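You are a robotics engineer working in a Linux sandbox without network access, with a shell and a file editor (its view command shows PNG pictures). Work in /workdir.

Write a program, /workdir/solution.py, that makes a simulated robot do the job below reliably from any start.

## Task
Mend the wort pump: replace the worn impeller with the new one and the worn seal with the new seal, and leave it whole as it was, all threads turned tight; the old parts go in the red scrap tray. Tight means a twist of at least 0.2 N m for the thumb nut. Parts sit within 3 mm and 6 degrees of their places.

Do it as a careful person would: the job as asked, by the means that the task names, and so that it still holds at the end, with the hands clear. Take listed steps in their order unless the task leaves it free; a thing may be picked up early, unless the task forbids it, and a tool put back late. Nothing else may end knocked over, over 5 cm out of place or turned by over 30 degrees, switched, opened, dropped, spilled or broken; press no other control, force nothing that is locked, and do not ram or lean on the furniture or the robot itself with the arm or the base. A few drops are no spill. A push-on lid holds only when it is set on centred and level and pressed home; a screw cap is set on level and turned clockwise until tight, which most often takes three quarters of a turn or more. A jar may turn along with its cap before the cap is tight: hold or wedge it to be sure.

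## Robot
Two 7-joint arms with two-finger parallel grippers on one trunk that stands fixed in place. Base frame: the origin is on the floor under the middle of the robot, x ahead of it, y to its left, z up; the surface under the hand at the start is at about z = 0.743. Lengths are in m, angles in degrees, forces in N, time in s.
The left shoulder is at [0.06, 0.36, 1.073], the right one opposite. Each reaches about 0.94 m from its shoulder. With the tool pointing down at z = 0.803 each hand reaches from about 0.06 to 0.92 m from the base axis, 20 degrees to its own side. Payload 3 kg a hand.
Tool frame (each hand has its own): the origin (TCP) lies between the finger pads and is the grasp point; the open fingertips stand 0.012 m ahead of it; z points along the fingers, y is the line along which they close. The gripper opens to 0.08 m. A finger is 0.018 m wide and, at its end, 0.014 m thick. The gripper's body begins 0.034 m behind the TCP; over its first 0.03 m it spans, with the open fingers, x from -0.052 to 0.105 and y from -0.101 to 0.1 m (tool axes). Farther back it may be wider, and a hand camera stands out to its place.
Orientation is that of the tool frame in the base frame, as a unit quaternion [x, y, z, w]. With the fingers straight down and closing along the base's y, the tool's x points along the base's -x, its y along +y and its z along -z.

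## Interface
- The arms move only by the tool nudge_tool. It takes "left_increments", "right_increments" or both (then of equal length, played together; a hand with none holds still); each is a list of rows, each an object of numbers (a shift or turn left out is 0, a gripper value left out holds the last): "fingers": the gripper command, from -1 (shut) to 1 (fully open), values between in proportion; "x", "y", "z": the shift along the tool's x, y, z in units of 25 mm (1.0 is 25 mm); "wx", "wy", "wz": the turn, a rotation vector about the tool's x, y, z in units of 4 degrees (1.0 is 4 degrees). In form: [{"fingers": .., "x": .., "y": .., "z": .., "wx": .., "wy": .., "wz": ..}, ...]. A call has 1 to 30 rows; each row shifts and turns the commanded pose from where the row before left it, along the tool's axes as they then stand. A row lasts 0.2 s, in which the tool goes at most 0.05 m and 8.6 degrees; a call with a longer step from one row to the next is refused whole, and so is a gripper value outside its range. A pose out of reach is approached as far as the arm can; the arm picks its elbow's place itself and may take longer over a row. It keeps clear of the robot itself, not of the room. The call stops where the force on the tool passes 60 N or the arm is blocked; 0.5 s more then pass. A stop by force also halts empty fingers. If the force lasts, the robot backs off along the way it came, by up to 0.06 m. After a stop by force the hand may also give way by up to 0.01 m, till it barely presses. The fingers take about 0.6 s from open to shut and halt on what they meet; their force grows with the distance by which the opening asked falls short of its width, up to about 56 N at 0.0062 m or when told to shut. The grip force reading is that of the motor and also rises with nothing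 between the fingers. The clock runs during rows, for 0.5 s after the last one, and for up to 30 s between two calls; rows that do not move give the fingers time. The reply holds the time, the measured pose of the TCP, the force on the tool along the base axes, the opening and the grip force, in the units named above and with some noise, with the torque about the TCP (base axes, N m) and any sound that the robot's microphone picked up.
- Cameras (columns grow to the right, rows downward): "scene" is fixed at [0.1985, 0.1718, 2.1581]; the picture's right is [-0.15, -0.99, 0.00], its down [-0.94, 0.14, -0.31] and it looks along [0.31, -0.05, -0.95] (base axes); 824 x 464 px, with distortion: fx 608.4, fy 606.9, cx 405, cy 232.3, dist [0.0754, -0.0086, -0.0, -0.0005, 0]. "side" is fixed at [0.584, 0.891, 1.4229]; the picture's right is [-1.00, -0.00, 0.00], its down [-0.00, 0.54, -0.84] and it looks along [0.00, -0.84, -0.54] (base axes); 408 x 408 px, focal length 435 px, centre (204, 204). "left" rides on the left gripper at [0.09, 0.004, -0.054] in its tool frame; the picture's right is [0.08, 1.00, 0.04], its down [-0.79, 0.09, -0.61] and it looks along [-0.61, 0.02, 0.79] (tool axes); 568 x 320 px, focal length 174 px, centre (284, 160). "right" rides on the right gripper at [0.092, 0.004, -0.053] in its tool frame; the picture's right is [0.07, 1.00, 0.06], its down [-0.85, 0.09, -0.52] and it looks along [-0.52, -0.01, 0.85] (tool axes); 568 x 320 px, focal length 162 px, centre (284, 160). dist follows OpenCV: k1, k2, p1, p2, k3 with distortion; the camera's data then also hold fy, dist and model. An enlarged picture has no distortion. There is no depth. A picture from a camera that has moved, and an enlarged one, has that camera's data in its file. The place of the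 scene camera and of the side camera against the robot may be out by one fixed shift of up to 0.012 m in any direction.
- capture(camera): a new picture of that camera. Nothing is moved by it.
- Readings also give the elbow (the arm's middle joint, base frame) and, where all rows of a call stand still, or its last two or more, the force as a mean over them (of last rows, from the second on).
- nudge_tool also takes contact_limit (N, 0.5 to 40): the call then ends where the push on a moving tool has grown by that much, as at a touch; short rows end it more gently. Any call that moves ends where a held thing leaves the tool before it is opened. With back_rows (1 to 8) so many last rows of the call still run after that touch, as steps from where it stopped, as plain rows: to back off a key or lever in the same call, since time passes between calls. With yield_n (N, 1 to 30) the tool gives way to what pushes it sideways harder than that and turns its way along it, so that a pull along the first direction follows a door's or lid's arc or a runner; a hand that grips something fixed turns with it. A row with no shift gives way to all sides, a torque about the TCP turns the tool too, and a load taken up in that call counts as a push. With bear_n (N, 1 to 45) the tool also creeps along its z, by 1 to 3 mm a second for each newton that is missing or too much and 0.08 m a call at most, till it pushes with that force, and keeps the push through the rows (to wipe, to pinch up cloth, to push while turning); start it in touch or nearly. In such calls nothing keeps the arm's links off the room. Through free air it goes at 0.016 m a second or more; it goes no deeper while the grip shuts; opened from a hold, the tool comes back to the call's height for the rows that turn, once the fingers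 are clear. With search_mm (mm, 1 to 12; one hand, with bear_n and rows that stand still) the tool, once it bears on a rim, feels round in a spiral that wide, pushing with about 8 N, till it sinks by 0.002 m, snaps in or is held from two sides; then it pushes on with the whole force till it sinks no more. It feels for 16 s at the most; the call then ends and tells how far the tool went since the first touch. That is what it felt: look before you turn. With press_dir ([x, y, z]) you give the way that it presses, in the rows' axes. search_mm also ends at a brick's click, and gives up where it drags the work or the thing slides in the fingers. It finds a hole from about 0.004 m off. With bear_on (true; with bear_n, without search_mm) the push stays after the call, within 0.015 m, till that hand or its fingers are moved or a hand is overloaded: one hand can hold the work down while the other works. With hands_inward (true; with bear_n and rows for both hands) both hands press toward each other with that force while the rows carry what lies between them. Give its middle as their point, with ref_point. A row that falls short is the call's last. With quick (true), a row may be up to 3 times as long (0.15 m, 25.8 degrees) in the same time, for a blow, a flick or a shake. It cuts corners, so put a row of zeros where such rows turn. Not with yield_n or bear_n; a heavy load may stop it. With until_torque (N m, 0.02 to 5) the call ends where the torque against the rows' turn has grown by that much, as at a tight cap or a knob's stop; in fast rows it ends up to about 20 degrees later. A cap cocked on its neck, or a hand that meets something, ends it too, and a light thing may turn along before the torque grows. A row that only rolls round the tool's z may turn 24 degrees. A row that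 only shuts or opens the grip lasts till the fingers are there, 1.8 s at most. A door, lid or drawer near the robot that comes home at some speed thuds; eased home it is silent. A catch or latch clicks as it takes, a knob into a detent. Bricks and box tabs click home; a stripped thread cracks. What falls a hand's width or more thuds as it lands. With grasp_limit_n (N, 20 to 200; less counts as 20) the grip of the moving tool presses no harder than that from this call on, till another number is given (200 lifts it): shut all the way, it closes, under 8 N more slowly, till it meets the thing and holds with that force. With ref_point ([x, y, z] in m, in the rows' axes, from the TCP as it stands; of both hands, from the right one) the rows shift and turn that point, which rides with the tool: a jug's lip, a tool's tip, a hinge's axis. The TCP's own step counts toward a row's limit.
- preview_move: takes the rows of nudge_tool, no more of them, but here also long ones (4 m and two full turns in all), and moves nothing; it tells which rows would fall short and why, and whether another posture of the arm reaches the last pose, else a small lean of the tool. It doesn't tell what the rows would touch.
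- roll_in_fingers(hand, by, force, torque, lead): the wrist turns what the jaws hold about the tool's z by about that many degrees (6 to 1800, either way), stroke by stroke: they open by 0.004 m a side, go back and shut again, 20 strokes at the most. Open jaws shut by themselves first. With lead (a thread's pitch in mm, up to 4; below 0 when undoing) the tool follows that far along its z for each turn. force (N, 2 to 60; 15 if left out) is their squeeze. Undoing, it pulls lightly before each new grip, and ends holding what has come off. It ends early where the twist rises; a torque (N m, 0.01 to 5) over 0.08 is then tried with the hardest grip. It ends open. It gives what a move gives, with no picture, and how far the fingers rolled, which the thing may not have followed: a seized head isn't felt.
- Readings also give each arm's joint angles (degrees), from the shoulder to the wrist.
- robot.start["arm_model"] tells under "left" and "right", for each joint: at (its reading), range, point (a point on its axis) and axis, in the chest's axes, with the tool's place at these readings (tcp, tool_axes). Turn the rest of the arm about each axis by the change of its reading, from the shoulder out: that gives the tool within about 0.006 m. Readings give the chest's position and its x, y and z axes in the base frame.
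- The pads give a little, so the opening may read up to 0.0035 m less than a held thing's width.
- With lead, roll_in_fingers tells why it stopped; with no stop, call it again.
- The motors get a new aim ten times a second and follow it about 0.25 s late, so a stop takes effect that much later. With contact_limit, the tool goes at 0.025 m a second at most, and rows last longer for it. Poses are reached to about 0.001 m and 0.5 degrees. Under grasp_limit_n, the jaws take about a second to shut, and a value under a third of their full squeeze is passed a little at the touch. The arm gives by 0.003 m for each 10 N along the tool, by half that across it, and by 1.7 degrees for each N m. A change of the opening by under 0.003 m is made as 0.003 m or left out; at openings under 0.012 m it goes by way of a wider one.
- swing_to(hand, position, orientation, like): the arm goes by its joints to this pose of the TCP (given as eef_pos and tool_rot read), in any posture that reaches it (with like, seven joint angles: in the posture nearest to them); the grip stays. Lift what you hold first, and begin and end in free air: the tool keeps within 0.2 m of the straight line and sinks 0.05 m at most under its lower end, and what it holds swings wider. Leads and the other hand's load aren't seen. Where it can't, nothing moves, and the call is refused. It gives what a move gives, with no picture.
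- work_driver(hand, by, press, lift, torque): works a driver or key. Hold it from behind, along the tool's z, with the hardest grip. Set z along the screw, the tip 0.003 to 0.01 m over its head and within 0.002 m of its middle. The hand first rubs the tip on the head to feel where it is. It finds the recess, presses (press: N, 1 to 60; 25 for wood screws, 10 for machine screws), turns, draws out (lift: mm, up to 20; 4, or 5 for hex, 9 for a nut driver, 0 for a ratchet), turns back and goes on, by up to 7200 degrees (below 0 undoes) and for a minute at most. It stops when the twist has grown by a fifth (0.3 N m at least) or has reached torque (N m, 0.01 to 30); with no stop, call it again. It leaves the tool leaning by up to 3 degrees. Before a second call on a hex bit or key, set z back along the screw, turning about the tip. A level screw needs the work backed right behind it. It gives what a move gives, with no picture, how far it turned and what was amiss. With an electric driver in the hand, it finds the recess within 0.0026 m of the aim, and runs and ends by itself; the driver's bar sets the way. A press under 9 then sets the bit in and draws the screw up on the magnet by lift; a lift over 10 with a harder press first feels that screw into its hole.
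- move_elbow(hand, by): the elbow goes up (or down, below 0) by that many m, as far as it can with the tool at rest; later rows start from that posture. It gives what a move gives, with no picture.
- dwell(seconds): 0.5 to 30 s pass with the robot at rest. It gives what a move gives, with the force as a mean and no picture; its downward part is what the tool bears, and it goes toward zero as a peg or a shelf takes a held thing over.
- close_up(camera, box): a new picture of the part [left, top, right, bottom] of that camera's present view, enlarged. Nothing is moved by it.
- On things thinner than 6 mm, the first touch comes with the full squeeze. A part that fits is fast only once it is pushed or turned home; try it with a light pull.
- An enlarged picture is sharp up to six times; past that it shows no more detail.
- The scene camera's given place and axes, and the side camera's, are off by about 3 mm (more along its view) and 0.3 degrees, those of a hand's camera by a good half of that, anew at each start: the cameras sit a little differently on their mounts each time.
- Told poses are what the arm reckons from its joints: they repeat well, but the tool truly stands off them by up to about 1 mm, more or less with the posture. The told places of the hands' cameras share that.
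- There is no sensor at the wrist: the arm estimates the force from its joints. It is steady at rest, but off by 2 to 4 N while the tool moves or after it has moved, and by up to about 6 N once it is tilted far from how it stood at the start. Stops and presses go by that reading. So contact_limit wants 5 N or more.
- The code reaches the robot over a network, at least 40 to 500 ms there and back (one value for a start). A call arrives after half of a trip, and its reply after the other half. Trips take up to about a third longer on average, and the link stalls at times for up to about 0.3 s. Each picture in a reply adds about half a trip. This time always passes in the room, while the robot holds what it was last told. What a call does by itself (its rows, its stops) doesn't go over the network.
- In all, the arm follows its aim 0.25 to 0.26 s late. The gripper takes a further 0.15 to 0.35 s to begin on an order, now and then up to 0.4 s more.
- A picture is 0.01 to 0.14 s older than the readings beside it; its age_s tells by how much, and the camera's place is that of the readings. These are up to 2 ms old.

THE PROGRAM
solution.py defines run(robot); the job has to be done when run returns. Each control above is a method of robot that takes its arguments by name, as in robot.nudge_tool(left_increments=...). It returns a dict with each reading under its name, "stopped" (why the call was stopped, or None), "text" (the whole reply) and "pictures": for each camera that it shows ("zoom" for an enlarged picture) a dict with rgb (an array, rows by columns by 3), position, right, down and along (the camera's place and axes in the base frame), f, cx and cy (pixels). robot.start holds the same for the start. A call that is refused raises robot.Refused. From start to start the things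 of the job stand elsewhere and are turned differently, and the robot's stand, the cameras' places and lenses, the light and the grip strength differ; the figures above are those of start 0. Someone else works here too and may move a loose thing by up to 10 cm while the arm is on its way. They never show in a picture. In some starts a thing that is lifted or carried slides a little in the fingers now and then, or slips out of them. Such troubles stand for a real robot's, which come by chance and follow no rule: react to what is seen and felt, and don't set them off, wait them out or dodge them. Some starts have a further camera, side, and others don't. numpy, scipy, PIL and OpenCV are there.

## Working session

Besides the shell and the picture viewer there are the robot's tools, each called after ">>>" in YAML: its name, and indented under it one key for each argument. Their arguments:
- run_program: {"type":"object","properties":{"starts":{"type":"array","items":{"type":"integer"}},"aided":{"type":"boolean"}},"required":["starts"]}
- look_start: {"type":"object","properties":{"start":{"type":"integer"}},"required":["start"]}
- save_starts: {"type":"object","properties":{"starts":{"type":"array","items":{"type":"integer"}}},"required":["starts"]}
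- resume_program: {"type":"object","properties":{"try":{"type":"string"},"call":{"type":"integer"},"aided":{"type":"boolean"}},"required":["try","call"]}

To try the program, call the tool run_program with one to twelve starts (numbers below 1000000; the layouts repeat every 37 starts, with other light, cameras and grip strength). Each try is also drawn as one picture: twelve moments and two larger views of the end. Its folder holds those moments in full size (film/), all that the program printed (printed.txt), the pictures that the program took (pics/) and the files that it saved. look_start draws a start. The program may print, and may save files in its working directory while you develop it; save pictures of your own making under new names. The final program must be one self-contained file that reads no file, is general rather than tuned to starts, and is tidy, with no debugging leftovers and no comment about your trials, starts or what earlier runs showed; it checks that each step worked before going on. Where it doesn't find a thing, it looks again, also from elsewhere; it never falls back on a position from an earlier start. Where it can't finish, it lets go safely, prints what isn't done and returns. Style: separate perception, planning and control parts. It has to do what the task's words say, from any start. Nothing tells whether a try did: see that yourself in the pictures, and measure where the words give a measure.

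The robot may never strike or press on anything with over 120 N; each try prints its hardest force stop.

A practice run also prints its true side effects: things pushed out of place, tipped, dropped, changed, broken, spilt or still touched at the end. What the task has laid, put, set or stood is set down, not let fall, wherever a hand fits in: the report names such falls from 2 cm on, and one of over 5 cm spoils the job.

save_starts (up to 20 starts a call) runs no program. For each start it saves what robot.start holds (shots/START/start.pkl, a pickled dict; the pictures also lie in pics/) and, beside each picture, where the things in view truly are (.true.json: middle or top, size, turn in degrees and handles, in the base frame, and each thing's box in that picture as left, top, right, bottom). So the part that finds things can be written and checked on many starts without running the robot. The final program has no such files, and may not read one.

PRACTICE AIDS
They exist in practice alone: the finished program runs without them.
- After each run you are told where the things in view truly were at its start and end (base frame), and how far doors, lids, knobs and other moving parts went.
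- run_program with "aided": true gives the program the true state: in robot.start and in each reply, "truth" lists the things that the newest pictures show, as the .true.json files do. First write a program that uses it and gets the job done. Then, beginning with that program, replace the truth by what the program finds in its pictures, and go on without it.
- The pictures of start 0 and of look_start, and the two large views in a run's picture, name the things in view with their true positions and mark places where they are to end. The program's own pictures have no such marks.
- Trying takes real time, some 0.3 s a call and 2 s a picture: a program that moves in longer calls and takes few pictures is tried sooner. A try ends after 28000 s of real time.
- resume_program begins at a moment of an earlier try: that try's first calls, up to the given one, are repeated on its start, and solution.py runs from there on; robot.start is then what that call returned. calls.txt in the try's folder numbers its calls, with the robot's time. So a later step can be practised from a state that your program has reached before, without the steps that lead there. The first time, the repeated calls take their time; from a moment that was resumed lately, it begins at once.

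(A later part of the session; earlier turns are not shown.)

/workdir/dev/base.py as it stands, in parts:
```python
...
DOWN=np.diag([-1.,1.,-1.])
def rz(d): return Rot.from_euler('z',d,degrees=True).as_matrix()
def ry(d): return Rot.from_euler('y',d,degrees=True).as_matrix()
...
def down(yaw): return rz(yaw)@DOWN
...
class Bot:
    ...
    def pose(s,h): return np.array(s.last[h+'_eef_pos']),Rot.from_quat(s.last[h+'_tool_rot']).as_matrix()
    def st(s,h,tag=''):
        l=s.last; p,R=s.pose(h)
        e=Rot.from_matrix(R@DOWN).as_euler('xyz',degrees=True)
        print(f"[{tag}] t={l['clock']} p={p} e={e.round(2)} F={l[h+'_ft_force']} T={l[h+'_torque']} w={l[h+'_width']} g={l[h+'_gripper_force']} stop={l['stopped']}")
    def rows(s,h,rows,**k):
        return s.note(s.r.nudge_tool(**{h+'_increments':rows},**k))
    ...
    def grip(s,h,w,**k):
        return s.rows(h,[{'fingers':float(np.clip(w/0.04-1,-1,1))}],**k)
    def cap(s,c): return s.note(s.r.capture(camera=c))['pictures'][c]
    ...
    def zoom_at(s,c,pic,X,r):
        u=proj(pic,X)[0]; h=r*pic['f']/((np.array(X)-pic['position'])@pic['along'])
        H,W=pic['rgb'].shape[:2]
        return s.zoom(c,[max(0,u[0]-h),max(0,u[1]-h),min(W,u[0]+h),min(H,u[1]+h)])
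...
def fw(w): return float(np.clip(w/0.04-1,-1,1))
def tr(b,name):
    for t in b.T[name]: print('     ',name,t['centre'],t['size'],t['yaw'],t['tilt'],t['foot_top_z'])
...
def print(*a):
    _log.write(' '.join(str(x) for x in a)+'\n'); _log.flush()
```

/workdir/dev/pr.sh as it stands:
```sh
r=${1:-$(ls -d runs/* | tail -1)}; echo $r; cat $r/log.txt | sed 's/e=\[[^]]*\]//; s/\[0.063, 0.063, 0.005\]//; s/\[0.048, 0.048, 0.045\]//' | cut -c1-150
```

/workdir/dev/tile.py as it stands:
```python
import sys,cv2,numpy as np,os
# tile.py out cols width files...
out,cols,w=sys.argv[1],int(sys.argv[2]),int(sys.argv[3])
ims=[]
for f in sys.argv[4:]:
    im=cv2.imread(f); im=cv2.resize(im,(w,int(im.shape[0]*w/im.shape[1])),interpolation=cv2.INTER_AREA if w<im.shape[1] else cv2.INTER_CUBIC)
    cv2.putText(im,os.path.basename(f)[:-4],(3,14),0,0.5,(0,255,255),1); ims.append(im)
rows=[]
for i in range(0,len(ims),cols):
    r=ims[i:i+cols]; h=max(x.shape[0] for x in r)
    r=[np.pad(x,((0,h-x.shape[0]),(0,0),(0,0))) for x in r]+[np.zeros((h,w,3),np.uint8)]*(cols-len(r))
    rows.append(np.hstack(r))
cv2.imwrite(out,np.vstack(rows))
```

```bash
cd /workdir && sh dev/pr.sh | sed 's/T=\[[^]]*\]//'; python dev/tile.py view/a.png 3 500 $(ls -d runs/* | tail -1)/pics/*zoom.png
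```

```text
runs/017_start0
[at seal 0.003 0.01] t=392.1 p=[0.6795 0.1693 0.8911]  F=[-1.1, 0.8, 1.3]  w=0.0741 g=0.0 stop=None
[grip] t=393.4 p=[0.6794 0.1691 0.8911]  F=[-1.8, 0.6, 1.5]  w=0.0619 g=27.9 stop=None
      worn seal [0.68, 0.17, 0.887]  -89.0 0 [0.884, 0.889]
[pull] t=394.4 p=[0.6792 0.1691 0.9036]  F=[-0.5, -0.5, 0.3]  w=0.0619 g=27.9 stop=None
      worn seal [0.68, 0.17, 0.899]  -89.0 0 [0.896, 0.902]
[pull] t=395.3 p=[0.679  0.1693 0.9234]  F=[-1.3, 1.4, 0.0]  w=0.0574 g=0.0 stop=stopped in row 2 (left hand): the held thing lef
      worn seal [0.678, 0.169, 0.893]  -89.0 13 [0.882, 0.904]
[wait] t=396.9 p=[0.6791 0.1693 0.923 ]  F=[-1.3, 1.4, -0.1]  w=0.0574 g=0.1 stop=None
      worn seal [0.678, 0.169, 0.893]  -89.0 13 [0.882, 0.904]
      worn seal [0.678, 0.169, 0.893]  -89.0 13 [0.882, 0.904]
[down] t=401.5 p=[0.6798 0.1691 0.8916]  F=[-0.8, 0.7, 2.1]  w=0.0741 g=0.0 stop=None
      worn seal [0.678, 0.169, 0.893]  -89.0 13 [0.882, 0.904]
      worn seal [0.68, 0.17, 0.893]  -88.0 12 [0.882, 0.904]
      worn seal [0.68, 0.17, 0.893]  -88.0 12 [0.882, 0.904]
[press] t=408.8 p=[0.6802 0.1688 0.9014]  F=[-4.6, 2.1, 13.0]  w=0.0562 g=0.0 stop=None
      worn seal [0.68, 0.169, 0.887]  -87.0 0 [0.884, 0.889]
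[at seal 0.005 0.01] t=412.2 p=[0.6803 0.1693 0.8917]  F=[-0.4, 1.8, 2.4]  w=0.0745 g=0.0 stop=None
[grip] t=413.3 p=[0.6798 0.1691 0.8918]  F=[-0.3, 2.1, 1.4]  w=0.0619 g=43.7 stop=None
      worn seal [0.68, 0.169, 0.887]  -88.0 0 [0.884, 0.889]
[pull] t=414.5 p=[0.6798 0.169  0.9037]  F=[0.7, 1.2, -0.5]  w=0.0619 g=43.5 stop=None
      worn seal [0.68, 0.169, 0.899]  -88.0 0 [0.896, 0.901]
[pull] t=415.4 p=[0.6794 0.1692 0.9246]  F=[-0.2, 0.8, -0.6]  w=0.054 g=0.1 stop=stopped in row 2 (left hand): the held thing left
      worn seal [0.68, 0.17, 0.896]  -86.0 0 [0.893, 0.899]
[wait] t=417.0 p=[0.6793 0.1692 0.9241]  F=[-0.5, 0.5, -0.3]  w=0.0574 g=0.0 stop=None
      worn seal [0.68, 0.17, 0.896]  -86.0 1 [0.893, 0.899]
      worn seal [0.68, 0.169, 0.893]  -87.0 1 [0.89, 0.896]
[down] t=421.6 p=[0.6796 0.1688 0.8916]  F=[-1.0, 0.6, 1.3]  w=0.0741 g=0.1 stop=None
      worn seal [0.68, 0.169, 0.893]  -87.0 1 [0.89, 0.896]
      worn seal [0.68, 0.169, 0.893]  -87.0 1 [0.89, 0.896]
      worn seal [0.68, 0.169, 0.893]  -87.0 1 [0.89, 0.896]
[press] t=429.2 p=[0.6804 0.1691 0.9013]  F=[-5.5, 2.5, 12.3]  w=0.0562 g=0.0 stop=None
      worn seal [0.68, 0.169, 0.887]  -87.0 0 [0.884, 0.889]
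[at seal 0.002 0.006] t=432.8 p=[0.6804 0.1691 0.8923]  F=[-0.7, 0.7, 2.4]  w=0.0741 g=0.0 stop=None
[grip] t=434.2 p=[0.6802 0.1689 0.8922]  F=[0.3, 1.9, 0.8]  w=0.0619 g=20.8 stop=None
      worn seal [0.681, 0.168, 0.887]  -87.0 0 [0.884, 0.889]
[pull] t=435.1 p=[0.68   0.1691 0.9039]  F=[-0.5, 1.7, -0.2]  w=0.0619 g=21.2 stop=None
      worn seal [0.68, 0.169, 0.898]  -87.0 0 [0.896, 0.901]
[pull] t=436.3 p=[0.6797 0.1692 0.9221]  F=[-0.8, 0.8, 1.1]  w=0.0581 g=0.0 stop=stopped in row 3 (left hand): the held thing lef
      worn seal [0.683, 0.162, 0.894]  -85.0 22 [0.876, 0.911]
[wait] t=437.9 p=[0.6798 0.1692 0.9219]  F=[-0.6, 0.9, 1.2]  w=0.0581 g=0.0 stop=None
      worn seal [0.683, 0.162, 0.894]  -85.0 22 [0.876, 0.911]
      worn seal [0.686, 0.165, 0.892]  -85.0 21 [0.874, 0.911]
[down] t=442.3 p=[0.6809 0.1696 0.8916]  F=[-1.6, 1.2, 1.4]  w=0.0737 g=0.2 stop=None
      worn seal [0.686, 0.165, 0.893]  -85.0 22 [0.874, 0.912]
      worn seal [0.685, 0.166, 0.893]  -85.0 21 [0.874, 0.911]
      worn seal [0.685, 0.166, 0.893]  -84.0 21 [0.874, 0.911]
[press] t=450.4 p=[0.6808 0.1705 0.8973]  F=[-3.2, 3.7, 6.0]  w=0.0559 g=0.1 stop=None
      worn seal [0.686, 0.169, 0.894]  -84.0 24 [0.878, 0.91]
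[at seal 0.004 0.015] t=454.0 p=[0.68   0.1695 0.8918]  F=[-0.5, 0.8, 2.0]  w=0.0745 g=0.0 stop=None
[grip] t=459.6 p=[0.6824 0.1694 0.893 ]  F=[5.0, 0.2, 0.0]  w=0.0638 g=33.8 stop=None
      worn seal [0.685, 0.168, 0.893]  -85.0 21 [0.878, 0.908]
[pull] t=460.6 p=[0.6824 0.1694 0.893 ]  F=[13.5, -3.0, -22.1]  w=0.0638 g=33.6 stop=None
      worn seal [0.685, 0.168, 0.893]  -85.0 20 [0.878, 0.908]
[pull] t=462.3 p=[0.6796 0.1693 0.9345]  F=[-1.9, 0.7, -0.3]  w=0.0 g=39.5 stop=None
      worn seal [0.689, 0.17, 0.892]  -83.0 21 [0.878, 0.907]
[wait] t=464.0 p=[0.6796 0.1693 0.9345]  F=[-1.9, 0.8, -0.4]  w=0.0 g=39.6 stop=None
      worn seal [0.687, 0.17, 0.892]  -84.0 21 [0.878, 0.907]
      worn seal [0.687, 0.17, 0.892]  -84.0 21 [0.878, 0.907]
STOP stopped in row 15 (left hand): the force on the tool changed by as much as was asked; the commanded pose now lies on the row's line, as far along
[down] t=469.3 p=[0.6798 0.1694 0.8951]  F=[-0.9, 1.7, 0.9]  w=0.0745 g=0.0 stop=stopped in row 15 (left hand): the force on the 
      worn seal [0.687, 0.17, 0.892]  -83.0 21 [0.877, 0.907]
      worn seal [0.686, 0.17, 0.893]  -80.0 22 [0.878, 0.908]
      worn seal [0.686, 0.17, 0.893]  -80.0 22 [0.878, 0.908]
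[press] t=476.9 p=[0.6804 0.1687 0.8977]  F=[-1.0, 0.3, 4.6]  w=0.0555 g=0.2 stop=None
      worn seal [0.686, 0.169, 0.893]  -80.0 22 [0.877, 0.908]
[at seal 0.003 0.015] t=480.9 p=[0.6799 0.1694 0.8913]  F=[0.3, 0.7, 1.3]  w=0.0733 g=0.1 stop=None
[grip] t=486.5 p=[0.6822 0.1694 0.8922]  F=[4.2, -0.2, 1.4]  w=0.0638 g=28.1 stop=None
      worn seal [0.685, 0.169, 0.893]  -80.0 21 [0.878, 0.908]
[pull] t=487.5 p=[0.6821 0.1694 0.8922]  F=[12.8, -3.2, -20.7]  w=0.0638 g=28.8 stop=None
      worn seal [0.685, 0.169, 0.893]  -79.0 20 [0.878, 0.908]
[pull] t=489.2 p=[0.6801 0.1694 0.9333]  F=[-1.0, 1.3, -0.9]  w=0.0 g=43.2 stop=None
      worn seal [0.683, 0.169, 0.898]  -80.0 23 [0.881, 0.915]
[wait] t=490.9 p=[0.6802 0.1693 0.9333]  F=[-1.0, 1.3, -0.9]  w=0.0 g=42.7 stop=None
      worn seal [0.683, 0.169, 0.898]  -80.0 23 [0.881, 0.915]
      worn seal [0.683, 0.169, 0.898]  -80.0 23 [0.881, 0.915]
[down] t=496.4 p=[0.6803 0.1692 0.8923]  F=[-0.4, 0.4, 0.0]  w=0.0745 g=0.2 stop=None
      worn seal [0.683, 0.169, 0.898]  -80.0 23 [0.881, 0.915]
      worn seal [0.683, 0.169, 0.898]  -80.0 23 [0.881, 0.915]
      worn seal [0.683, 0.169, 0.898]  -80.0 23 [0.881, 0.915]
[press] t=503.7 p=[0.6815 0.1691 0.9014]  F=[-0.6, 1.8, 11.0]  w=0.0562 g=0.5 stop=None
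      worn seal [0.687, 0.169, 0.902]  -81.0 34 [0.88, 0.925]
[at seal 0.004 0.006] t=507.1 p=[0.6797 0.1698 0.8913]  F=[-0.5, 1.8, 3.1]  w=0.0745 g=0.0 stop=None
[grip] t=508.3 p=[0.6801 0.1697 0.8918]  F=[2.7, 0.4, 2.2]  w=0.0608 g=27.1 stop=None
      worn seal [0.681, 0.169, 0.892]  -79.0 9 [0.884, 0.899]
[pull] t=509.3 p=[0.6797 0.1697 0.9023]  F=[-0.3, 0.7, -1.8]  w=0.0608 g=27.2 stop=None
      worn seal [0.68, 0.169, 0.902]  -79.0 9 [0.894, 0.91]
[pull] t=510.3 p=[0.6794 0.1693 0.919 ]  F=[-0.9, -0.1, 0.1]  w=0.0562 g=0.7 stop=stopped in row 3 (left hand): the held thing le
      worn seal [0.68, 0.169, 0.912]  -79.0 9 [0.904, 0.919]
[wait] t=511.8 p=[0.6795 0.1693 0.9193]  F=[-1.2, -0.2, -0.5]  w=0.0593 g=0.0 stop=None
      worn seal [0.671, 0.17, 0.893]  -84.0 22 [0.876, 0.909]
      worn seal [0.671, 0.17, 0.893]  -84.0 22 [0.876, 0.909]
STOP stopped in row 6 (left hand): the force on the tool changed by as much as was asked; the commanded pose now lies on the row's line, as far along 
[down] t=516.6 p=[0.6832 0.1691 0.8974]  F=[-1.4, 1.2, 0.4]  w=0.0741 g=0.3 stop=stopped in row 6 (left hand): the force on the t
      worn seal [0.672, 0.169, 0.893]  -86.0 22 [0.877, 0.909]
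      worn seal [0.673, 0.169, 0.893]  -86.0 22 [0.877, 0.908]
      worn seal [0.672, 0.169, 0.893]  -87.0 22 [0.878, 0.908]
[press] t=524.3 p=[0.6801 0.1694 0.8974]  F=[-0.4, 2.5, 5.9]  w=0.0562 g=0.1 stop=None
      worn seal [0.672, 0.169, 0.893]  -87.0 22 [0.878, 0.908]
STOP stopped in row 6 (left hand): the force on the tool changed by as much as was asked; the commanded pose now lies on the row's line, as far along 
```

```bash
cd /workdir && cat > dev/e13.py <<'EOF'
def run(robot):
    b=Bot(robot); t0=time.time()
    H='left'
    side=b.cap('side')
    c=np.array([0.680,0.1692,0.0])
    def hz(r=0.05,dz=0.01):
        p=b.cap(H); b.zoom_at(H,p,b.pose(H)[0]-[0,0,dz],r)
    R=down(-90)
    b.rows(H,[{'z':-0.2}]); b.st(H,'at')
    b.grip(H,0,grasp_limit_n=200); b.st(H,'grip'); tr(b,'worn seal')
    b.rows(H,[{'z':-0.19}]*2); b.st(H,'pull'); tr(b,'worn seal'); hz()
    for i in range(11):
        b.rows(H,[{'x':0.04}]*2); b.st(H,'shift'); tr(b,'worn seal')
        if b.last['left_width']<0.055: break
    hz()
    b.rows(H,[{'x':0}]*3); b.st(H,'wait'); tr(b,'worn seal')
    b.rows(H,[{'z':-0.4}]*5); b.st(H,'pull'); tr(b,'worn seal'); hz()
    b.rows(H,[{'x':0}]*10); b.st(H,'wait'); tr(b,'worn seal')
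    b.zoom_at('side',side,c+[0,0,0.91],0.05)
EOF
cat dev/base.py dev/e13.py > solution.py
```

```text
(no output)
```

>>> resume_program:
  try: "010_start0"
  call: 203
  aided: true

```text
start 0: the program ran to its end; ended at 413 s after 25 calls; force stops 0; side effects: none; picture: runs/018_start0/film.png
truly, at the start (base frame, m): new impeller middle [0.571, 0.304, 0.766], turned 157.0 degrees; new seal middle [0.792, 0.355, 0.761], turned -165.0 degrees; pump cover middle [0.68, 0.163, 0.924], turned -89.0 degrees; thumb nut middle [0.729, 0.147, 0.92], turned 138.0 degrees; thumb nut middle [0.679, 0.223, 0.92], turned -109.0 degrees; thumb nut middle [0.632, 0.145, 0.92], turned 109.0 degrees; worn seal middle [0.68, 0.169, 0.887], turned -89.0 degrees; scrap tray top [0.69, -0.105, 0.748], turned -106.0 degrees
truly, at the end (base frame, m): new impeller middle [0.571, 0.304, 0.766], turned 157.0 degrees; new seal middle [0.792, 0.355, 0.761], turned -165.0 degrees; pump cover middle [0.588, 0.56, 0.778], turned 1.0 degrees; thumb nut middle [0.469, 0.1, 0.765], turned 46.0 degrees; thumb nut middle [0.47, 0.18, 0.765], turned 164.0 degrees; thumb nut middle [0.47, 0.26, 0.765], turned -73.0 degrees; worn impeller middle [0.726, -0.096, 0.77], turned -105.0 degrees; worn seal middle [0.68, 0.182, 0.892], turned -91.0 degrees; scrap tray top [0.69, -0.105, 0.748], turned -106.0 degrees; seal rest middle [0.791, 0.354, 0.751], turned -69.0 degrees; red scrap tray middle [0.69, -0.105, 0.76], turned -106.0 degrees; leaflet middle [1.006, -0.051, 0.882], turned -99.0 degrees
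```

```bash
cd /workdir && sh dev/pr.sh | sed 's/T=\[[^]]*\]//'; python dev/tile.py view/a.png 2 600 $(ls -d runs/* | tail -1)/pics/*zoom.png
```

```text
runs/018_start0
[at] t=393.0 p=[0.6795 0.1695 0.8956]  F=[-0.5, 1.8, 0.6]  w=0.0741 g=0.1 stop=None
[grip] t=394.7 p=[0.6794 0.1693 0.8957]  F=[-1.1, 1.2, -0.1]  w=0.0616 g=56.0 stop=None
      worn seal [0.68, 0.169, 0.887]  -89.0 0 [0.884, 0.889]
[pull] t=395.7 p=[0.6791 0.1694 0.9059]  F=[-1.0, 0.5, -1.0]  w=0.0616 g=56.0 stop=None
      worn seal [0.68, 0.17, 0.897]  -89.0 0 [0.894, 0.899]
[shift] t=396.9 p=[0.6794 0.1716 0.9059]  F=[-0.4, 0.0, -0.7]  w=0.0616 g=56.5 stop=None
      worn seal [0.68, 0.172, 0.897]  -89.0 0 [0.894, 0.899]
[shift] t=397.9 p=[0.6797 0.1728 0.9057]  F=[-0.8, -0.1, -0.8]  w=0.0616 g=55.6 stop=None
      worn seal [0.68, 0.173, 0.897]  -89.0 0 [0.894, 0.899]
[shift] t=398.9 p=[0.6794 0.1754 0.9057]  F=[0.1, 1.6, -0.3]  w=0.0616 g=55.8 stop=None
      worn seal [0.68, 0.176, 0.896]  -89.0 0 [0.894, 0.899]
[shift] t=399.9 p=[0.6799 0.1777 0.9055]  F=[-1.2, 0.3, 0.0]  w=0.0616 g=55.9 stop=None
      worn seal [0.68, 0.178, 0.896]  -89.0 0 [0.894, 0.899]
[shift] t=400.8 p=[0.6794 0.1791 0.9054]  F=[-1.6, 0.3, 0.4]  w=0.0616 g=56.6 stop=None
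      worn seal [0.68, 0.179, 0.896]  -89.0 0 [0.894, 0.899]
[shift] t=401.8 p=[0.68   0.1818 0.9052]  F=[-1.7, 0.5, 0.2]  w=0.0616 g=56.3 stop=None
      worn seal [0.68, 0.182, 0.896]  -89.0 0 [0.893, 0.899]
[shift] t=402.8 p=[0.6796 0.184  0.9052]  F=[-0.4, -0.7, 0.1]  w=0.0616 g=56.3 stop=None
      worn seal [0.68, 0.184, 0.896]  -89.0 0 [0.893, 0.899]
[shift] t=403.8 p=[0.6796 0.1849 0.9052]  F=[-0.5, -0.5, -0.3]  w=0.0616 g=55.5 stop=None
      worn seal [0.68, 0.185, 0.896]  -89.0 0 [0.893, 0.899]
[shift] t=404.8 p=[0.6791 0.1873 0.9053]  F=[-0.1, -0.2, -1.2]  w=0.0616 g=55.7 stop=None
      worn seal [0.679, 0.188, 0.896]  -89.0 0 [0.893, 0.899]
[shift] t=405.8 p=[0.679  0.1882 0.9058]  F=[-0.3, -2.8, -1.3]  w=0.0616 g=56.1 stop=None
      worn seal [0.679, 0.188, 0.897]  -89.0 0 [0.894, 0.899]
[shift] t=406.8 p=[0.6789 0.1882 0.9059]  F=[-0.7, -6.1, -1.2]  w=0.0616 g=55.9 stop=None
      worn seal [0.679, 0.188, 0.897]  -89.0 0 [0.894, 0.899]
[wait] t=408.2 p=[0.6789 0.1882 0.9059]  F=[-0.9, -6.1, -1.1]  w=0.0616 g=56.1 stop=None
      worn seal [0.679, 0.188, 0.897]  -89.0 0 [0.894, 0.899]
[pull] t=409.7 p=[0.6794 0.1909 0.9363]  F=[-0.5, 2.3, 0.5]  w=0.0 g=9.9 stop=stopped in row 4 (left hand): the held thing left t
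      worn seal [0.678, 0.183, 0.892]  -91.0 22 [0.877, 0.908]
[wait] t=412.5 p=[0.6794 0.1909 0.9362]  F=[-1.2, 1.8, 0.3]  w=0.0 g=42.8 stop=None
      worn seal [0.68, 0.182, 0.892]  -91.0 21 [0.878, 0.906]
```

View /workdir/view/a.png

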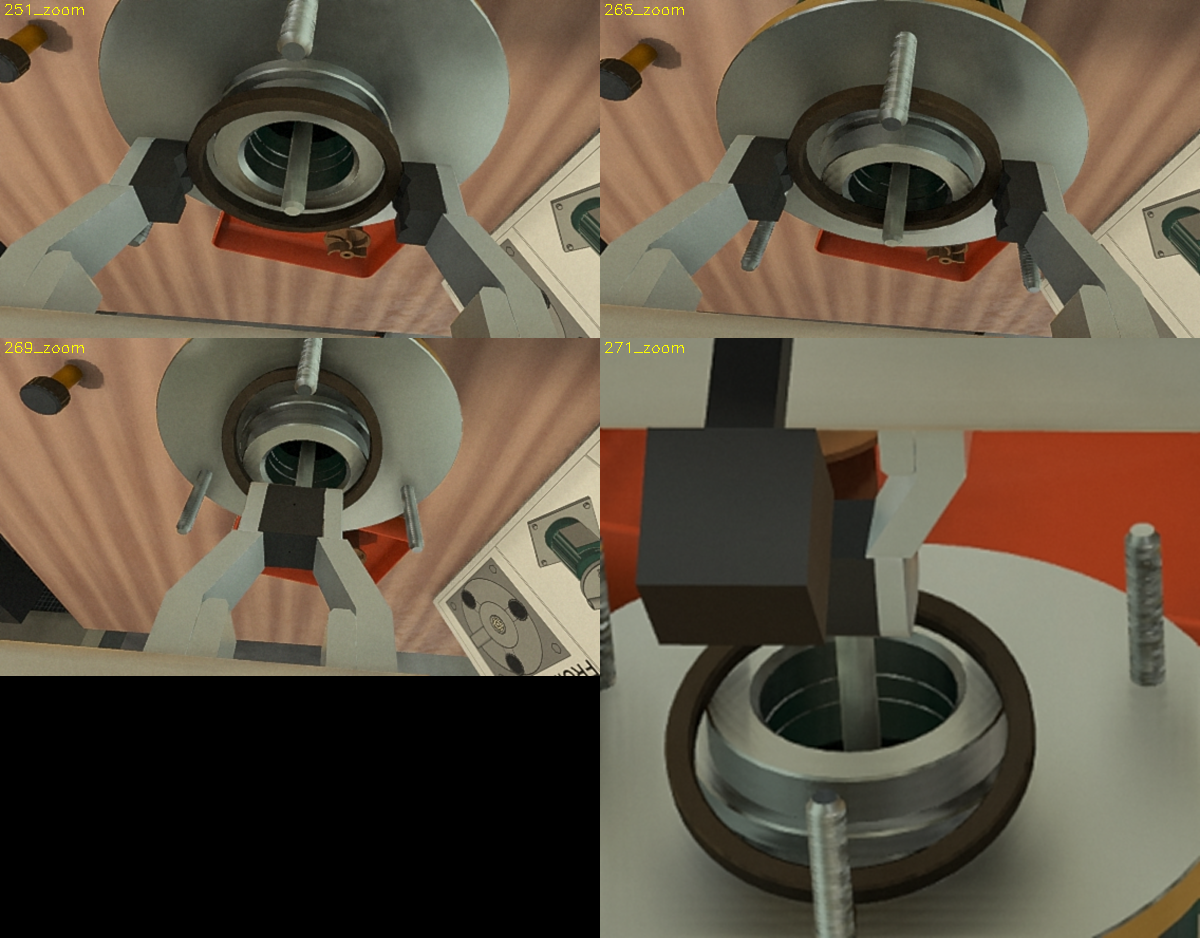

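```bash
cd /workdir && python - <<'EOF'
import pickle,numpy as np,json,glob
np.set_printoptions(suppress=True,precision=4)
d=pickle.load(open('shots/0/start.pkl','rb'))
print(d.keys())
for h in ('left','right'):
    print(h,d['arm_model'][h])
for s in (1,2,3,4,5):
    d=pickle.load(open(f'shots/{s}/start.pkl','rb'))
    print(d['chest position'],d['left_eef_pos'],d['left_tool_rot'],d['right_eef_pos'],d['right_tool_rot'],d['left_joint angles'],d['right_joint angles'])
EOF
```

```text
dict_keys(['stopped', 'text', 'clock', 'left_eef_pos', 'left_tool_rot', 'left_ft_force', 'left_torque', 'left_width', 'left_gripper_force', 'left_joint angles', 'left_elbow', 'right_eef_pos', 'right_tool_rot', 'right_ft_force', 'right_torque', 'right_width', 'right_gripper_force', 'right_joint angles', 'right_elbow', 'chest position', 'chest axes', 'pictures', 'arm_model'])
left {'at': [-6.57, -15.1, -0.78, 123.22, -0.19, 71.9, -7.25], 'range': [[-164.0, 164.0], [-99.0, 99.0], [-164.0, 164.0], [6.0, 174.0], [-164.0, 164.0], [-33.0, 179.0], [-209.0, 119.0]], 'point': [[0.06, 0.36, 0.0], [0.06, 0.36, 0.0], [-0.0218, 0.3506, 0.3051], [0.0572, 0.3608, 0.3266], [0.4446, 0.4104, 0.2856], [0.4446, 0.4104, 0.2856], [0.5319, 0.4215, 0.1786]], 'axis': [[0.0, 0.0, -1.0], [-0.1144, 0.9934, 0.0], [0.2589, 0.0298, -0.9655], [-0.1274, 0.9918, -0.0035], [-0.9428, -0.12, 0.3109], [-0.1264, 0.992, -0.0003], [0.0002, 0.0004, 1.0]], 'slides': [False, False, False, False, False, False, False], 'tcp': [0.5319, 0.4215, 0.0786], 'tool_axes': [[-1.0, -0.0002, 0.0002], [-0.0002, 1.0, -0.0004], [-0.0002, -0.0004, -1.0]]}
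right {'at': [22.84, -8.31, 5.1, 110.11, 0.76, 78.18, 27.78], 'range': [[-164.0, 164.0], [-99.0, 99.0], [-164.0, 164.0], [6.0, 174.0], [-164.0, 164.0], [-33.0, 179.0], [-209.0, 119.0]], 'point': [[0.06, -0.36, 0.0], [0.06, -0.36, 0.0], [0.0179, -0.3777, 0.3127], [0.09, -0.3394, 0.3246], [0.4371, -0.1557, 0.3266], [0.4371, -0.1557, 0.3266], [0.515, -0.1147, 0.2195]], 'axis': [[0.0, 0.0, 1.0], [-0.3882, 0.9216, 0.0], [-0.1331, -0.0561, 0.9895], [-0.4677, 0.8838, -0.0128], [0.8663, 0.4555, -0.205], [-0.4653, 0.8851, 0.0002], [-0.0003, 0.0001, -1.0]], 'slides': [False, False, False, False, False, False, False], 'tcp': [0.515, -0.1147, 0.1195], 'tool_axes': [[-1.0, 0.0008, 0.0003], [0.0008, 1.0, 0.0001], [-0.0003, 0.0001, -1.0]]}
[-0.0001, 0.0001, 1.073] [0.504, 0.3977, 1.1468] [0.001, 1.0, 0.0, 0.0] [0.5781, -0.0594, 1.2057] [0.001, 1.0, 0.0, 0.0] [-4.8, -20.4, -0.1, 129.0, 0.0, 71.4, -4.9] [26.3, 6.9, 4.1, 90.0, -0.5, 83.1, 30.5]
[-0.0, -0.0001, 1.0729] [0.4173, 0.3923, 1.1734] [0.0, 1.0, 0.0, 0.0] [0.4818, -0.0575, 1.1671] [0.0, 1.0, -0.001, 0.0] [-0.5, -36.6, -3.6, 138.0, -2.2, 78.5, -3.0] [29.9, -7.8, 5.4, 113.2, 0.7, 74.6, 35.1]
[-0.0002, -0.0002, 1.0728] [0.4817, 0.478, 1.2154] [0.0, 1.0, 0.0, 0.0] [0.4854, -0.0038, 1.2093] [0.0, 1.0, 0.0, 0.0] [-13.3, -22.0, -2.0, 120.4, -0.7, 81.6, -15.0] [34.2, -1.4, 5.7, 99.8, 0.1, 81.6, 39.9]
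[-0.0, 0.0001, 1.073] [0.6136, 0.3134, 1.1541] [0.0, 1.0, 0.0, 0.0] [0.5315, -0.1981, 1.1797] [0.0, 1.0, 0.001, 0.001] [5.1, -1.2, -0.3, 107.6, 0.0, 73.6, 4.9] [12.0, -11.6, 6.3, 115.6, 1.3, 75.9, 17.9]
[-0.0, 0.0001, 1.0729] [0.4812, 0.3174, 1.2221] [0.0, 1.0, 0.0, 0.0] [0.5431, -0.0808, 1.1398] [0.0, 1.0, 0.0, 0.0] [2.1, -24.5, 3.0, 121.6, 1.2, 82.9, 4.6] [23.0, -0.5, 7.0, 109.0, 0.0, 71.6, 30.0]
```

>>> save_starts:
  starts: [41,78,58,68]

```text
shots/41: start.pkl, pics/000_scene.true.json, pics/000_right.true.json, pics/000_left.true.json, pics/000_side.true.json
shots/78: start.pkl, pics/000_scene.true.json, pics/000_right.true.json, pics/000_left.true.json, pics/000_side.true.json
shots/58: start.pkl, pics/000_scene.true.json, pics/000_right.true.json, pics/000_left.true.json, pics/000_side.true.json
shots/68: start.pkl, pics/000_scene.true.json, pics/000_right.true.json, pics/000_left.true.json, pics/000_side.true.json
```

```bash
cd /workdir && cat > dev/reach.py <<'EOF'
import pickle,json,numpy as np,glob,sys
np.set_printoptions(suppress=True,precision=3)
def things(s):
    T={}
    for f in sorted(glob.glob(f'shots/{s}/pics/*.true.json')):
        n={}
        for x in json.load(open(f))['things']: n.setdefault(x['name'],[]).append(x)
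        for k in n:
            if len(n[k])>=len(T.get(k,[])): T[k]=n[k]
    return T
def lean(p,h,lim=0.715):
    S=np.array([0.06,0.36*h,1.073]); d=np.hypot(*(p[:2]-S[:2])); z=p[2]-S[2]
    for t in range(0,60):
        a=np.radians(t)
        w=np.array([d,z])-0.207*np.array([np.sin(a),-np.cos(a)])-0.088*np.array([np.cos(a),np.sin(a)])
        if np.hypot(*w)<lim: return t
    return 99
if __name__=='__main__':
  for s in list(range(37))+[41,78,58,68]:
    T=things(s); z=T['new impeller'][0]['foot_top_z'][0]
    f=lambda p:'%2d/%2d'%(lean(np.array(p),1),lean(np.array(p),-1))
    c=T['pump cover'][0]['centre']
    print('%2d'%s,'nuts',[f(np.array(n['centre'])+[0,0,0.02]) for n in T['thumb nut']],'pump',f([*T['worn seal'][0]['centre']]) if 'worn seal' in T else f(c),'imp',f([*T['new impeller'][0]['centre'][:2],z+0.043]),'seal',f([*T['new seal'][0]['centre'][:2],z+0.03]),'tray',f([*T['scrap tray'][0]['top'][:2],z+0.04]), c if s in(4,41,78,21,58,31,68) else '',T['new impeller'][0]['centre'] if s in(4,41,78,21,58,31,68) else '',len(pickle.load(open(f'shots/{s}/start.pkl','rb'))['pictures']))
EOF
python dev/reach.py
```

```text
 0 nuts [' 0/12', ' 0/15', ' 0/ 0'] pump  0/ 4 imp  0/13 seal  0/99 tray  0/ 0   4
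 1 nuts [' 0/ 0', ' 0/ 4', ' 0/ 0'] pump  0/ 0 imp  0/ 4 seal  0/99 tray  0/ 0   4
 2 nuts [' 0/26', ' 0/30', ' 0/ 5'] pump  0/17 imp  0/99 seal  0/99 tray 99/ 0   4
 3 nuts [' 0/17', ' 0/23', ' 0/ 0'] pump  0/ 9 imp  0/99 seal  0/99 tray  0/ 0   4
 4 nuts ['13/ 5', ' 0/ 7', ' 0/ 0'] pump  0/ 0 imp  0/ 0 seal  1/99 tray 12/ 0 [0.767, -0.008, 0.9] [0.696, 0.104, 0.753] 4
 5 nuts [' 0/30', ' 0/28', ' 0/ 4'] pump  0/19 imp  0/ 4 seal  0/99 tray 35/ 0   4
 6 nuts [' 0/30', ' 0/33', ' 0/ 5'] pump  0/19 imp  0/99 seal  0/99 tray  8/ 0   4
 7 nuts [' 0/99', ' 0/99', ' 0/19'] pump  0/46 imp  0/99 seal  0/99 tray  0/ 0   4
 8 nuts [' 0/47', ' 0/44', ' 0/13'] pump  0/31 imp  0/ 8 seal  0/99 tray 24/ 5   4
 9 nuts [' 0/30', ' 0/29', ' 0/ 4'] pump  0/18 imp  0/31 seal  0/99 tray  0/ 0   4
10 nuts [' 0/32', ' 0/32', ' 0/ 7'] pump  0/21 imp  0/99 seal  0/99 tray  0/ 0   4
11 nuts [' 0/32', ' 0/34', ' 0/ 6'] pump  0/21 imp  0/ 0 seal  0/99 tray  0/ 0   4
12 nuts [' 0/ 0', ' 0/ 0', ' 0/ 0'] pump  0/ 0 imp  0/ 1 seal  0/99 tray 99/ 0   4
13 nuts [' 0/ 0', ' 0/ 0', ' 0/ 0'] pump  0/ 0 imp  0/ 0 seal  0/99 tray 23/ 0   4
14 nuts [' 3/ 0', ' 0/ 0', ' 0/ 0'] pump  0/ 0 imp  0/ 5 seal  0/99 tray 99/ 0   4
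15 nuts [' 0/ 0', ' 0/ 0', ' 0/ 0'] pump  0/ 0 imp  0/16 seal  0/ 4 tray 99/ 0   4
16 nuts [' 0/ 0', ' 0/ 0', ' 0/ 0'] pump  0/ 0 imp  0/99 seal  0/16 tray  0/ 0   4
17 nuts [' 1/ 2', ' 0/ 7', ' 0/ 0'] pump  0/ 0 imp  0/99 seal  5/99 tray 99/ 0   4
18 nuts [' 0/10', ' 0/12', ' 0/ 0'] pump  0/ 2 imp  0/99 seal  0/99 tray  0/ 0   4
19 nuts [' 0/11', ' 0/ 9', ' 0/ 0'] pump  0/ 2 imp  0/99 seal  0/99 tray 13/ 0   4
20 nuts [' 0/ 5', ' 0/ 8', ' 0/ 0'] pump  0/ 0 imp  0/ 0 seal  0/99 tray  9/ 0   4
21 nuts [' 0/13', ' 0/16', ' 0/ 0'] pump  0/ 7 imp 16/99 seal  0/99 tray 22/ 0 [0.676, 0.183, 0.896] [0.903, 0.298, 0.755] 4
22 nuts [' 0/ 0', ' 0/ 0', ' 0/ 0'] pump  0/ 0 imp  0/23 seal  0/29 tray  0/ 0   4
23 nuts [' 0/ 2', ' 0/ 3', ' 0/ 0'] pump  0/ 0 imp  0/13 seal  0/99 tray 20/ 0   4
24 nuts [' 1/16', ' 0/10', ' 0/ 0'] pump  0/ 5 imp  0/12 seal  0/99 tray 18/ 0   4
25 nuts [' 0/99', ' 0/99', ' 0/15'] pump  0/33 imp  4/99 seal  0/99 tray  7/ 0   4
26 nuts [' 0/ 0', ' 0/ 0', ' 0/ 0'] pump  0/ 0 imp  0/ 0 seal  0/99 tray 29/ 0   4
27 nuts [' 0/ 0', ' 0/ 0', ' 0/ 0'] pump  0/ 0 imp 99/21 seal  0/99 tray 99/ 0   4
28 nuts [' 0/ 5', ' 0/11', ' 0/ 0'] pump  0/ 0 imp  0/99 seal  0/99 tray  0/ 0   4
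29 nuts [' 0/21', ' 0/25', ' 0/ 0'] pump  0/13 imp  0/ 0 seal  0/99 tray 25/ 0   4
30 nuts [' 0/99', ' 0/99', ' 0/28'] pump  0/99 imp  0/99 seal  0/99 tray  8/ 0   4
31 nuts [' 0/ 6', ' 0/ 5', ' 0/ 0'] pump  0/ 0 imp 25/99 seal  0/36 tray  0/ 0 [0.665, 0.146, 0.903] [0.924, 0.325, 0.753] 4
32 nuts [' 0/20', ' 0/23', ' 0/ 0'] pump  0/12 imp  0/ 0 seal  0/99 tray 15/ 0   4
33 nuts [' 0/ 2', ' 0/ 0', ' 0/ 0'] pump  0/ 0 imp  0/ 0 seal  0/19 tray 26/ 0   4
34 nuts [' 0/51', ' 0/47', ' 0/14'] pump  0/30 imp  0/99 seal  0/99 tray 17/ 0   4
35 nuts [' 0/41', ' 0/40', ' 0/ 8'] pump  0/25 imp  0/99 seal  0/99 tray  0/ 0   4
36 nuts [' 0/ 0', ' 0/ 0', ' 0/ 0'] pump  0/ 0 imp  0/ 0 seal  0/99 tray  0/ 0   4
41 nuts ['13/ 5', ' 0/ 7', ' 0/ 0'] pump  0/ 0 imp  0/ 0 seal  1/99 tray 12/ 0 [0.767, -0.008, 0.9] [0.696, 0.104, 0.753] 4
78 nuts ['13/ 5', ' 0/ 7', ' 0/ 0'] pump  0/ 0 imp  0/ 0 seal  1/99 tray 12/ 0 [0.767, -0.008, 0.9] [0.696, 0.104, 0.753] 4
58 nuts [' 0/13', ' 0/16', ' 0/ 0'] pump  0/ 6 imp 16/99 seal  0/99 tray 22/ 0 [0.676, 0.183, 0.896] [0.903, 0.298, 0.755] 4
68 nuts [' 0/ 6', ' 0/ 5', ' 0/ 0'] pump  0/ 0 imp 25/99 seal  0/36 tray  0/ 0 [0.665, 0.146, 0.903] [0.924, 0.325, 0.753] 4
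```

```bash
cd /workdir && python - <<'EOF'
import sys; sys.path.insert(0,'dev')
from reach import *
print('s scale  covtop nuttop nutr  ang  sealD impD impH sealz  tray  camtilt')
for s in range(37):
    T=things(s); z=T['new impeller'][0]['foot_top_z'][0]
    cov=T['pump cover'][0]; k=cov['size'][0]/0.1333
    ax=np.array(T['worn seal'][0]['centre'][:2]) if 'worn seal' in T else None
    N=np.array([n['centre'][:2] for n in T['thumb nut']])
    A=np.c_[2*N,np.ones(3)]; sol=np.linalg.solve(A,(N**2).sum(1)); ax=sol[:2]
    r=np.linalg.norm(N-ax,axis=1).mean(); ang=np.sort((np.degrees(np.arctan2(*(N-ax).T[::-1]))-cov['yaw']+90)%360-90)
    d=pickle.load(open(f'shots/{s}/start.pkl','rb'))
    tl=[np.degrees(np.arccos(-d['pictures'][h]['along'][2])) for h in ('left','right')]
    print(s,'%.3f'%k,np.round(np.array([cov['foot_top_z'][1]-z,T['thumb nut'][0]['foot_top_z'][1]-z,r,T['new seal'][0]['size'][0],*T['new impeller'][0]['size'][1:],*T['thumb nut'][0]['size'][1:],T['new seal'][0]['centre'][2]-z,*T['scrap tray'][0]['size'][:2]])/k*1000,1),ang.round(),np.round(tl))
EOF
```

```text
s scale  covtop nuttop nutr  ang  sealD impD impH sealz  tray  camtilt
0 1.050 [205.7 189.5  51.2  60.   45.7  42.8  27.6  40.9  17.1 126.6 176.1] [-64.  65. 180.] [38. 31.]
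1 0.930 [205.3 188.1  51.4  60.2  45.2  43.   26.9  40.8  21.5 134.4 224.7] [-66.  66. 180.] [32. 37.]
2 0.930 [205.3 188.1  51.4  60.2  45.2  43.   26.9  40.8  19.4 132.2 197.8] [-65.  64. 180.] [31. 38.]
3 1.028 [205.3 187.8  51.2  59.4  44.8  42.8  27.2  40.9  18.5 120.7 195.6] [-64.  65. 180.] [38. 39.]
4 0.975 [205.1 188.7  51.3  60.5  45.1  43.1  27.7  41.   17.4 118.9 204.1] [-64.  65. 180.] [34. 32.]
5 0.960 [205.2 187.5  51.2  59.4  44.8  42.7  27.1  41.7  19.8 137.5 214.5] [-65.  65. 181.] [37. 35.]
6 0.998 [206.5 189.4  51.5  60.1  45.1  43.1  27.1  41.1  19.  115.3 204.5] [-66.  65. 179.] [30. 33.]
7 1.035 [205.7 188.4  51.2  59.9  45.4  43.5  27.   41.5  18.4 112.  183.5] [-65.  64. 180.] [32. 34.]
8 0.945 [205.2 187.3  51.4  60.3  45.5  43.4  27.5  41.3  19.  137.5 215.8] [-65.  65. 181.] [31. 31.]
9 0.968 [205.6 190.1  51.3  59.9  45.5  43.4  26.9  41.3  18.6 133.3 214.9] [-65.  66. 180.] [39. 32.]
10 0.923 [205.9 189.7  51.1  59.6  45.5  43.3  27.1  41.2  20.6 125.7 201.6] [-65.  66. 180.] [29. 39.]
11 1.020 [203.9 187.2  51.3  59.8  45.1  43.1  27.4  41.2  17.6 117.6 178.4] [-64.  65. 180.] [31. 34.]
12 0.930 [205.3 189.2  51.1  60.2  45.2  43.   26.9  40.8  21.5 125.8 211.8] [-66.  65. 179.] [33. 35.]
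13 1.043 [205.2 188.9  51.6  60.4  45.1  43.2  26.9  41.2  17.3 116.  176.5] [-64.  65. 180.] [29. 31.]
14 1.013 [204.4 187.6  51.3  60.2  45.4  43.4  26.7  41.5  17.8 132.3 184.6] [-64.  65. 180.] [33. 32.]
15 0.975 [206.1 188.7  51.2  60.5  45.1  43.1  27.7  41.   19.5 130.2 191.7] [-64.  65. 180.] [36. 34.]
16 0.968 [205.6 188.1  51.4  59.9  45.5  43.4  26.9  41.3  19.6 133.3 208.7] [-64.  65. 180.] [38. 38.]
17 1.043 [204.3 187.   50.9  59.5  45.1  43.2  26.9  41.2  19.2 113.2 172.6] [-64.  65. 180.] [38. 39.]
18 0.923 [205.9 189.7  51.7  59.6  45.5  43.3  27.1  41.2  20.6 144.1 211.3] [-65.  65. 180.] [33. 33.]
19 0.930 [205.3 189.2  51.5  60.2  45.2  43.   26.9  41.9  20.4 141.9 200. ] [-66.  66. 180.] [36. 35.]
20 0.938 [205.8 189.8  51.8  59.7  45.9  43.7  27.7  41.6  19.2 141.8 219.7] [-65.  65. 180.] [33. 39.]
21 0.938 [204.7 188.8  51.2  59.7  44.8  42.7  26.7  41.6  19.2 141.8 195.2] [-66.  65. 180.] [32. 38.]
22 0.938 [205.8 189.8  51.5  59.7  45.9  43.7  27.7  41.6  20.3 141.8 223.9] [-65.  64. 180.] [31. 34.]
23 0.923 [204.8 187.5  51.1  59.6  45.5  43.3  27.1  41.2  18.4 130.  203.7] [-64.  64. 180.] [33. 30.]
24 0.930 [205.3 188.1  51.3  60.2  45.2  43.   26.9  40.8  21.5 129.  197.8] [-65.  64. 180.] [32. 30.]
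25 1.065 [205.6 190.6  51.6  60.1  45.1  43.2  27.2  41.3  17.8 122.  184.9] [-65.  66. 180.] [29. 32.]
26 0.998 [205.5 189.4  51.4  60.1  45.1  43.1  27.1  41.1  18.  122.3 208.5] [-66.  64. 180.] [37. 37.]
27 1.020 [204.9 188.2  51.2  59.8  45.1  43.1  27.4  41.2  19.6 121.5 204.9] [-65.  65. 179.] [37. 33.]
28 0.983 [205.5 188.2  51.4  60.   45.8  43.8  27.5  41.7  20.4 133.3 191.3] [-66.  64. 180.] [31. 37.]
29 0.960 [206.2 189.5  51.7  60.4  45.8  43.7  27.1  41.7  19.8 129.1 216.6] [-65.  65. 180.] [32. 36.]
30 0.930 [206.4 189.2  51.4  60.2  45.2  43.   26.9  40.8  20.4 141.9 193.5] [-66.  66. 179.] [35. 31.]
31 0.998 [205.5 189.4  51.2  60.1  45.1  43.1  27.1  41.1  18.  133.3 191.4] [-65.  65. 180.] [36. 29.]
32 1.028 [205.3 188.8  51.5  60.3  45.7  43.8  27.2  40.9  18.5 129.4 186.8] [-64.  65. 180.] [36. 34.]
33 1.020 [205.8 189.2  51.8  59.8  45.1  43.1  27.4  41.2  17.6 123.5 195. ] [-66.  65. 180.] [37. 33.]
34 0.968 [205.6 189.1  51.4  59.9  45.5  43.4  26.9  41.3  18.6 127.1 210.8] [-66.  65. 180.] [33. 35.]
35 1.065 [205.6 190.6  51.4  60.1  45.1  43.2  27.2  41.3  18.8 125.8 193.4] [-65.  65. 179.] [30. 37.]
36 0.983 [204.5 187.2  51.1  60.   44.8  42.7  27.5  40.7  19.3 120.1 210.6] [-66.  65. 180.] [31. 32.]
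```

```bash
cd /workdir && cat > dev/base2.py <<'EOF'
from collections import namedtuple
Pose=namedtuple('Pose','pos yaw lean')
def tool_axes(yaw,lean=0.): return rz(yaw)@ry(-lean)@DOWN
class Arm:
    def __init__(s,b,side):
        s.b=b; s.side=side; s.yaw=0.; s.reaim()
        q=b.last[side+'_joint angles']; az=np.degrees(np.arctan2(s.pos[1]-(0.36 if side=='left' else -0.36),s.pos[0]-0.06))
        s.yaw=az+(q[6] if side=='left' else -q[6]); s.reaim()
    def rd(s,n): return s.b.last[s.side+'_'+n]
    pos=property(lambda s:np.array(s.rd('eef_pos')))
    rot=property(lambda s:Rot.from_quat(s.rd('tool_rot')).as_matrix())
    width=property(lambda s:s.rd('width'))
    force=property(lambda s:np.array(s.rd('ft_force')))
    def reaim(s):
        s.aim,s.aim_rot=s.pos,s.rot
        y=np.degrees(np.arctan2(-s.aim_rot[0,1],s.aim_rot[1,1]))
        s.yaw=y+360*np.round((s.yaw-y)/360); s.lean=np.degrees(np.arcsin(-s.aim_rot[2,0]))
        if abs(s.lean)<1: s.lean=0.
    def play(s,poses,fingers=None,hold=0,**k):
        for i in range(0,len(poses),28):
            part=poses[i:i+28]; rows=[]; p0,R0=s.aim,s.aim_rot; first=p0
            for p,yaw,lean in part:
                R=tool_axes(yaw,lean)
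                v=np.r_[R0.T@(p-p0)/0.025,Rot.from_matrix(R0.T@R).as_rotvec(degrees=True)/4]
                rows.append({n:round(float(x),6) for n,x in zip(('x','y','z','wx','wy','wz'),v)}); p0,R0=p,R
            if fingers is not None: rows[0]['fingers']=fw(fingers)
            rep=s.b.rows(s.side,rows+[{'x':0.}]*hold,**k)
            if rep['stopped']:
                if "row's line" in rep['stopped'] and np.allclose(R0,s.aim_rot,atol=1e-3):
                    d=p0-first; s.aim=first+d*((s.pos-first)@d)/(d@d)
                else: s.reaim()
                return rep['stopped']
            s.aim,s.aim_rot,s.yaw,s.lean=p0,R0,yaw,lean
    def move(s,pos=None,yaw=None,lean=None,step=0.04,turn=8,**k):
        pos=s.aim if pos is None else np.array(pos,float); yaw=s.yaw if yaw is None else yaw; lean=s.lean if lean is None else lean
        n=max(1,int(np.ceil(max(np.linalg.norm(pos-s.aim)/step,np.hypot(yaw-s.yaw,lean-s.lean)/turn))))
        return s.play([Pose(s.aim+(pos-s.aim)*t,s.yaw+(yaw-s.yaw)*t,s.lean+(lean-s.lean)*t) for t in np.arange(1,n+1)/n],**k)
    def z(s,z,**k): return s.move([*s.aim[:2],z],**k)
    def grip(s,w,f=200): return s.b.grip(s.side,w,grasp_limit_n=f)
    def st(s,tag): s.b.st(s.side,tag+' err=%s'%((s.pos-s.aim)*1000).round(1))
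    def hz(s,r=0.05,dz=0.01):
        p=s.b.cap(s.side); return s.b.zoom_at(s.side,p,s.pos-[0,0,dz],r)
def cen(b,n,i=0): return np.array(b.T[n][i]['centre'])
EOF
cat > dev/e14.py <<'EOF'
def run(robot):
    b=Bot(robot); t0=time.time(); A=Arm(b,'left')
    c=np.array([0.680,0.1692,0.0]); N='worn seal'
    for up,v in ((0.001,0.001),(0.002,0.001),(0.0,0.001),(0.001,0.002)):
        print('=== up',up,'v',v)
        A.move(c+[0,0,0.95],-89,0,fingers=0.056); A.z(0.91,step=0.01)
        A.z(0.897,step=0.002); A.st('press'); tr(b,N)
        top=A.pos[2]-0.012
        A.z(top+0.016); A.grip(0.072)
        A.z(top-0.00525+up+0.012,step=0.003); A.st('at')
        A.grip(0); A.st('grip')
        z=A.aim[2]
        A.z(z+0.019,step=0.005); A.st('lift'); tr(b,N)
        A.z(z+0.029,step=v); A.st('lift2'); tr(b,N); A.hz()
        if A.width<0.01: break
        A.z(0.95,step=0.01); A.move([0.56,0.12,0.95]); A.z(0.78); A.st('low'); tr(b,N)
        A.z(0.745,step=0.002,contact_limit=7); A.st('touch'); tr(b,N); zt=A.pos[2]
        A.z(zt+0.001); A.grip(0.08); tr(b,N); A.z(0.80); A.grip(0.02); A.hz(0.08,0.05)
        s=cen(b,N); off=A.aim_rot[:,1]*0.029
        A.move([*(s+off)[:2],0.77]); A.z(0.743+0.012+0.0012,step=0.003); A.grip(0); A.st('wall'); tr(b,N)
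        A.z(0.95,step=0.02); A.move(c+off+[0,0,0.95]); A.z(0.925,step=0.01); tr(b,N); A.hz(0.07)
        d=c-cen(b,N); A.move(A.aim+[d[0],d[1],0])
        A.z(0.915,step=0.001,contact_limit=6); A.st('on vanes'); tr(b,N)
        A.z(A.pos[2]+0.0005); A.grip(0.012); tr(b,N); A.z(0.95,step=0.01); tr(b,N); A.hz(0.07,0.05)
EOF
cat dev/base.py dev/base2.py dev/e14.py > solution.py
```

```text
(no output)
```

>>> resume_program:
  try: "006_start0"
  call: 180
  aided: true

```text
start 0: the program ran to its end; ended at 454 s after 83 calls; force stops 6, the hardest at 161 N; side effects: none; picture: runs/020_start0/film.png
truly, at the start (base frame, m): new impeller middle [0.571, 0.304, 0.766], turned 157.0 degrees; new seal middle [0.792, 0.355, 0.761], turned -165.0 degrees; pump cover middle [0.68, 0.163, 0.924], turned -89.0 degrees; thumb nut middle [0.729, 0.147, 0.92], turned 138.0 degrees; thumb nut middle [0.679, 0.223, 0.92], turned -109.0 degrees; thumb nut middle [0.632, 0.145, 0.92], turned 109.0 degrees; worn seal middle [0.68, 0.169, 0.887], turned -89.0 degrees; scrap tray top [0.69, -0.105, 0.748], turned -106.0 degrees
truly, at the end (base frame, m): new impeller middle [0.571, 0.304, 0.766], turned 157.0 degrees; new seal middle [0.792, 0.355, 0.761], turned -165.0 degrees; pump cover middle [0.588, 0.56, 0.778], turned 1.0 degrees; thumb nut middle [0.401, 0.086, 0.755], turned 66.0 degrees; thumb nut middle [0.47, 0.18, 0.765], turned 164.0 degrees; thumb nut middle [0.47, 0.26, 0.765], turned -73.0 degrees; worn impeller middle [0.681, 0.169, 0.886], turned -84.0 degrees; worn seal middle [0.383, 0.079, 0.755], turned -99.0 degrees; scrap tray top [0.69, -0.105, 0.748], turned -106.0 degrees; red scrap tray middle [0.69, -0.105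, 0.76], turned -106.0 degrees; seal rest middle [0.791, 0.354, 0.751], turned -69.0 degrees
```

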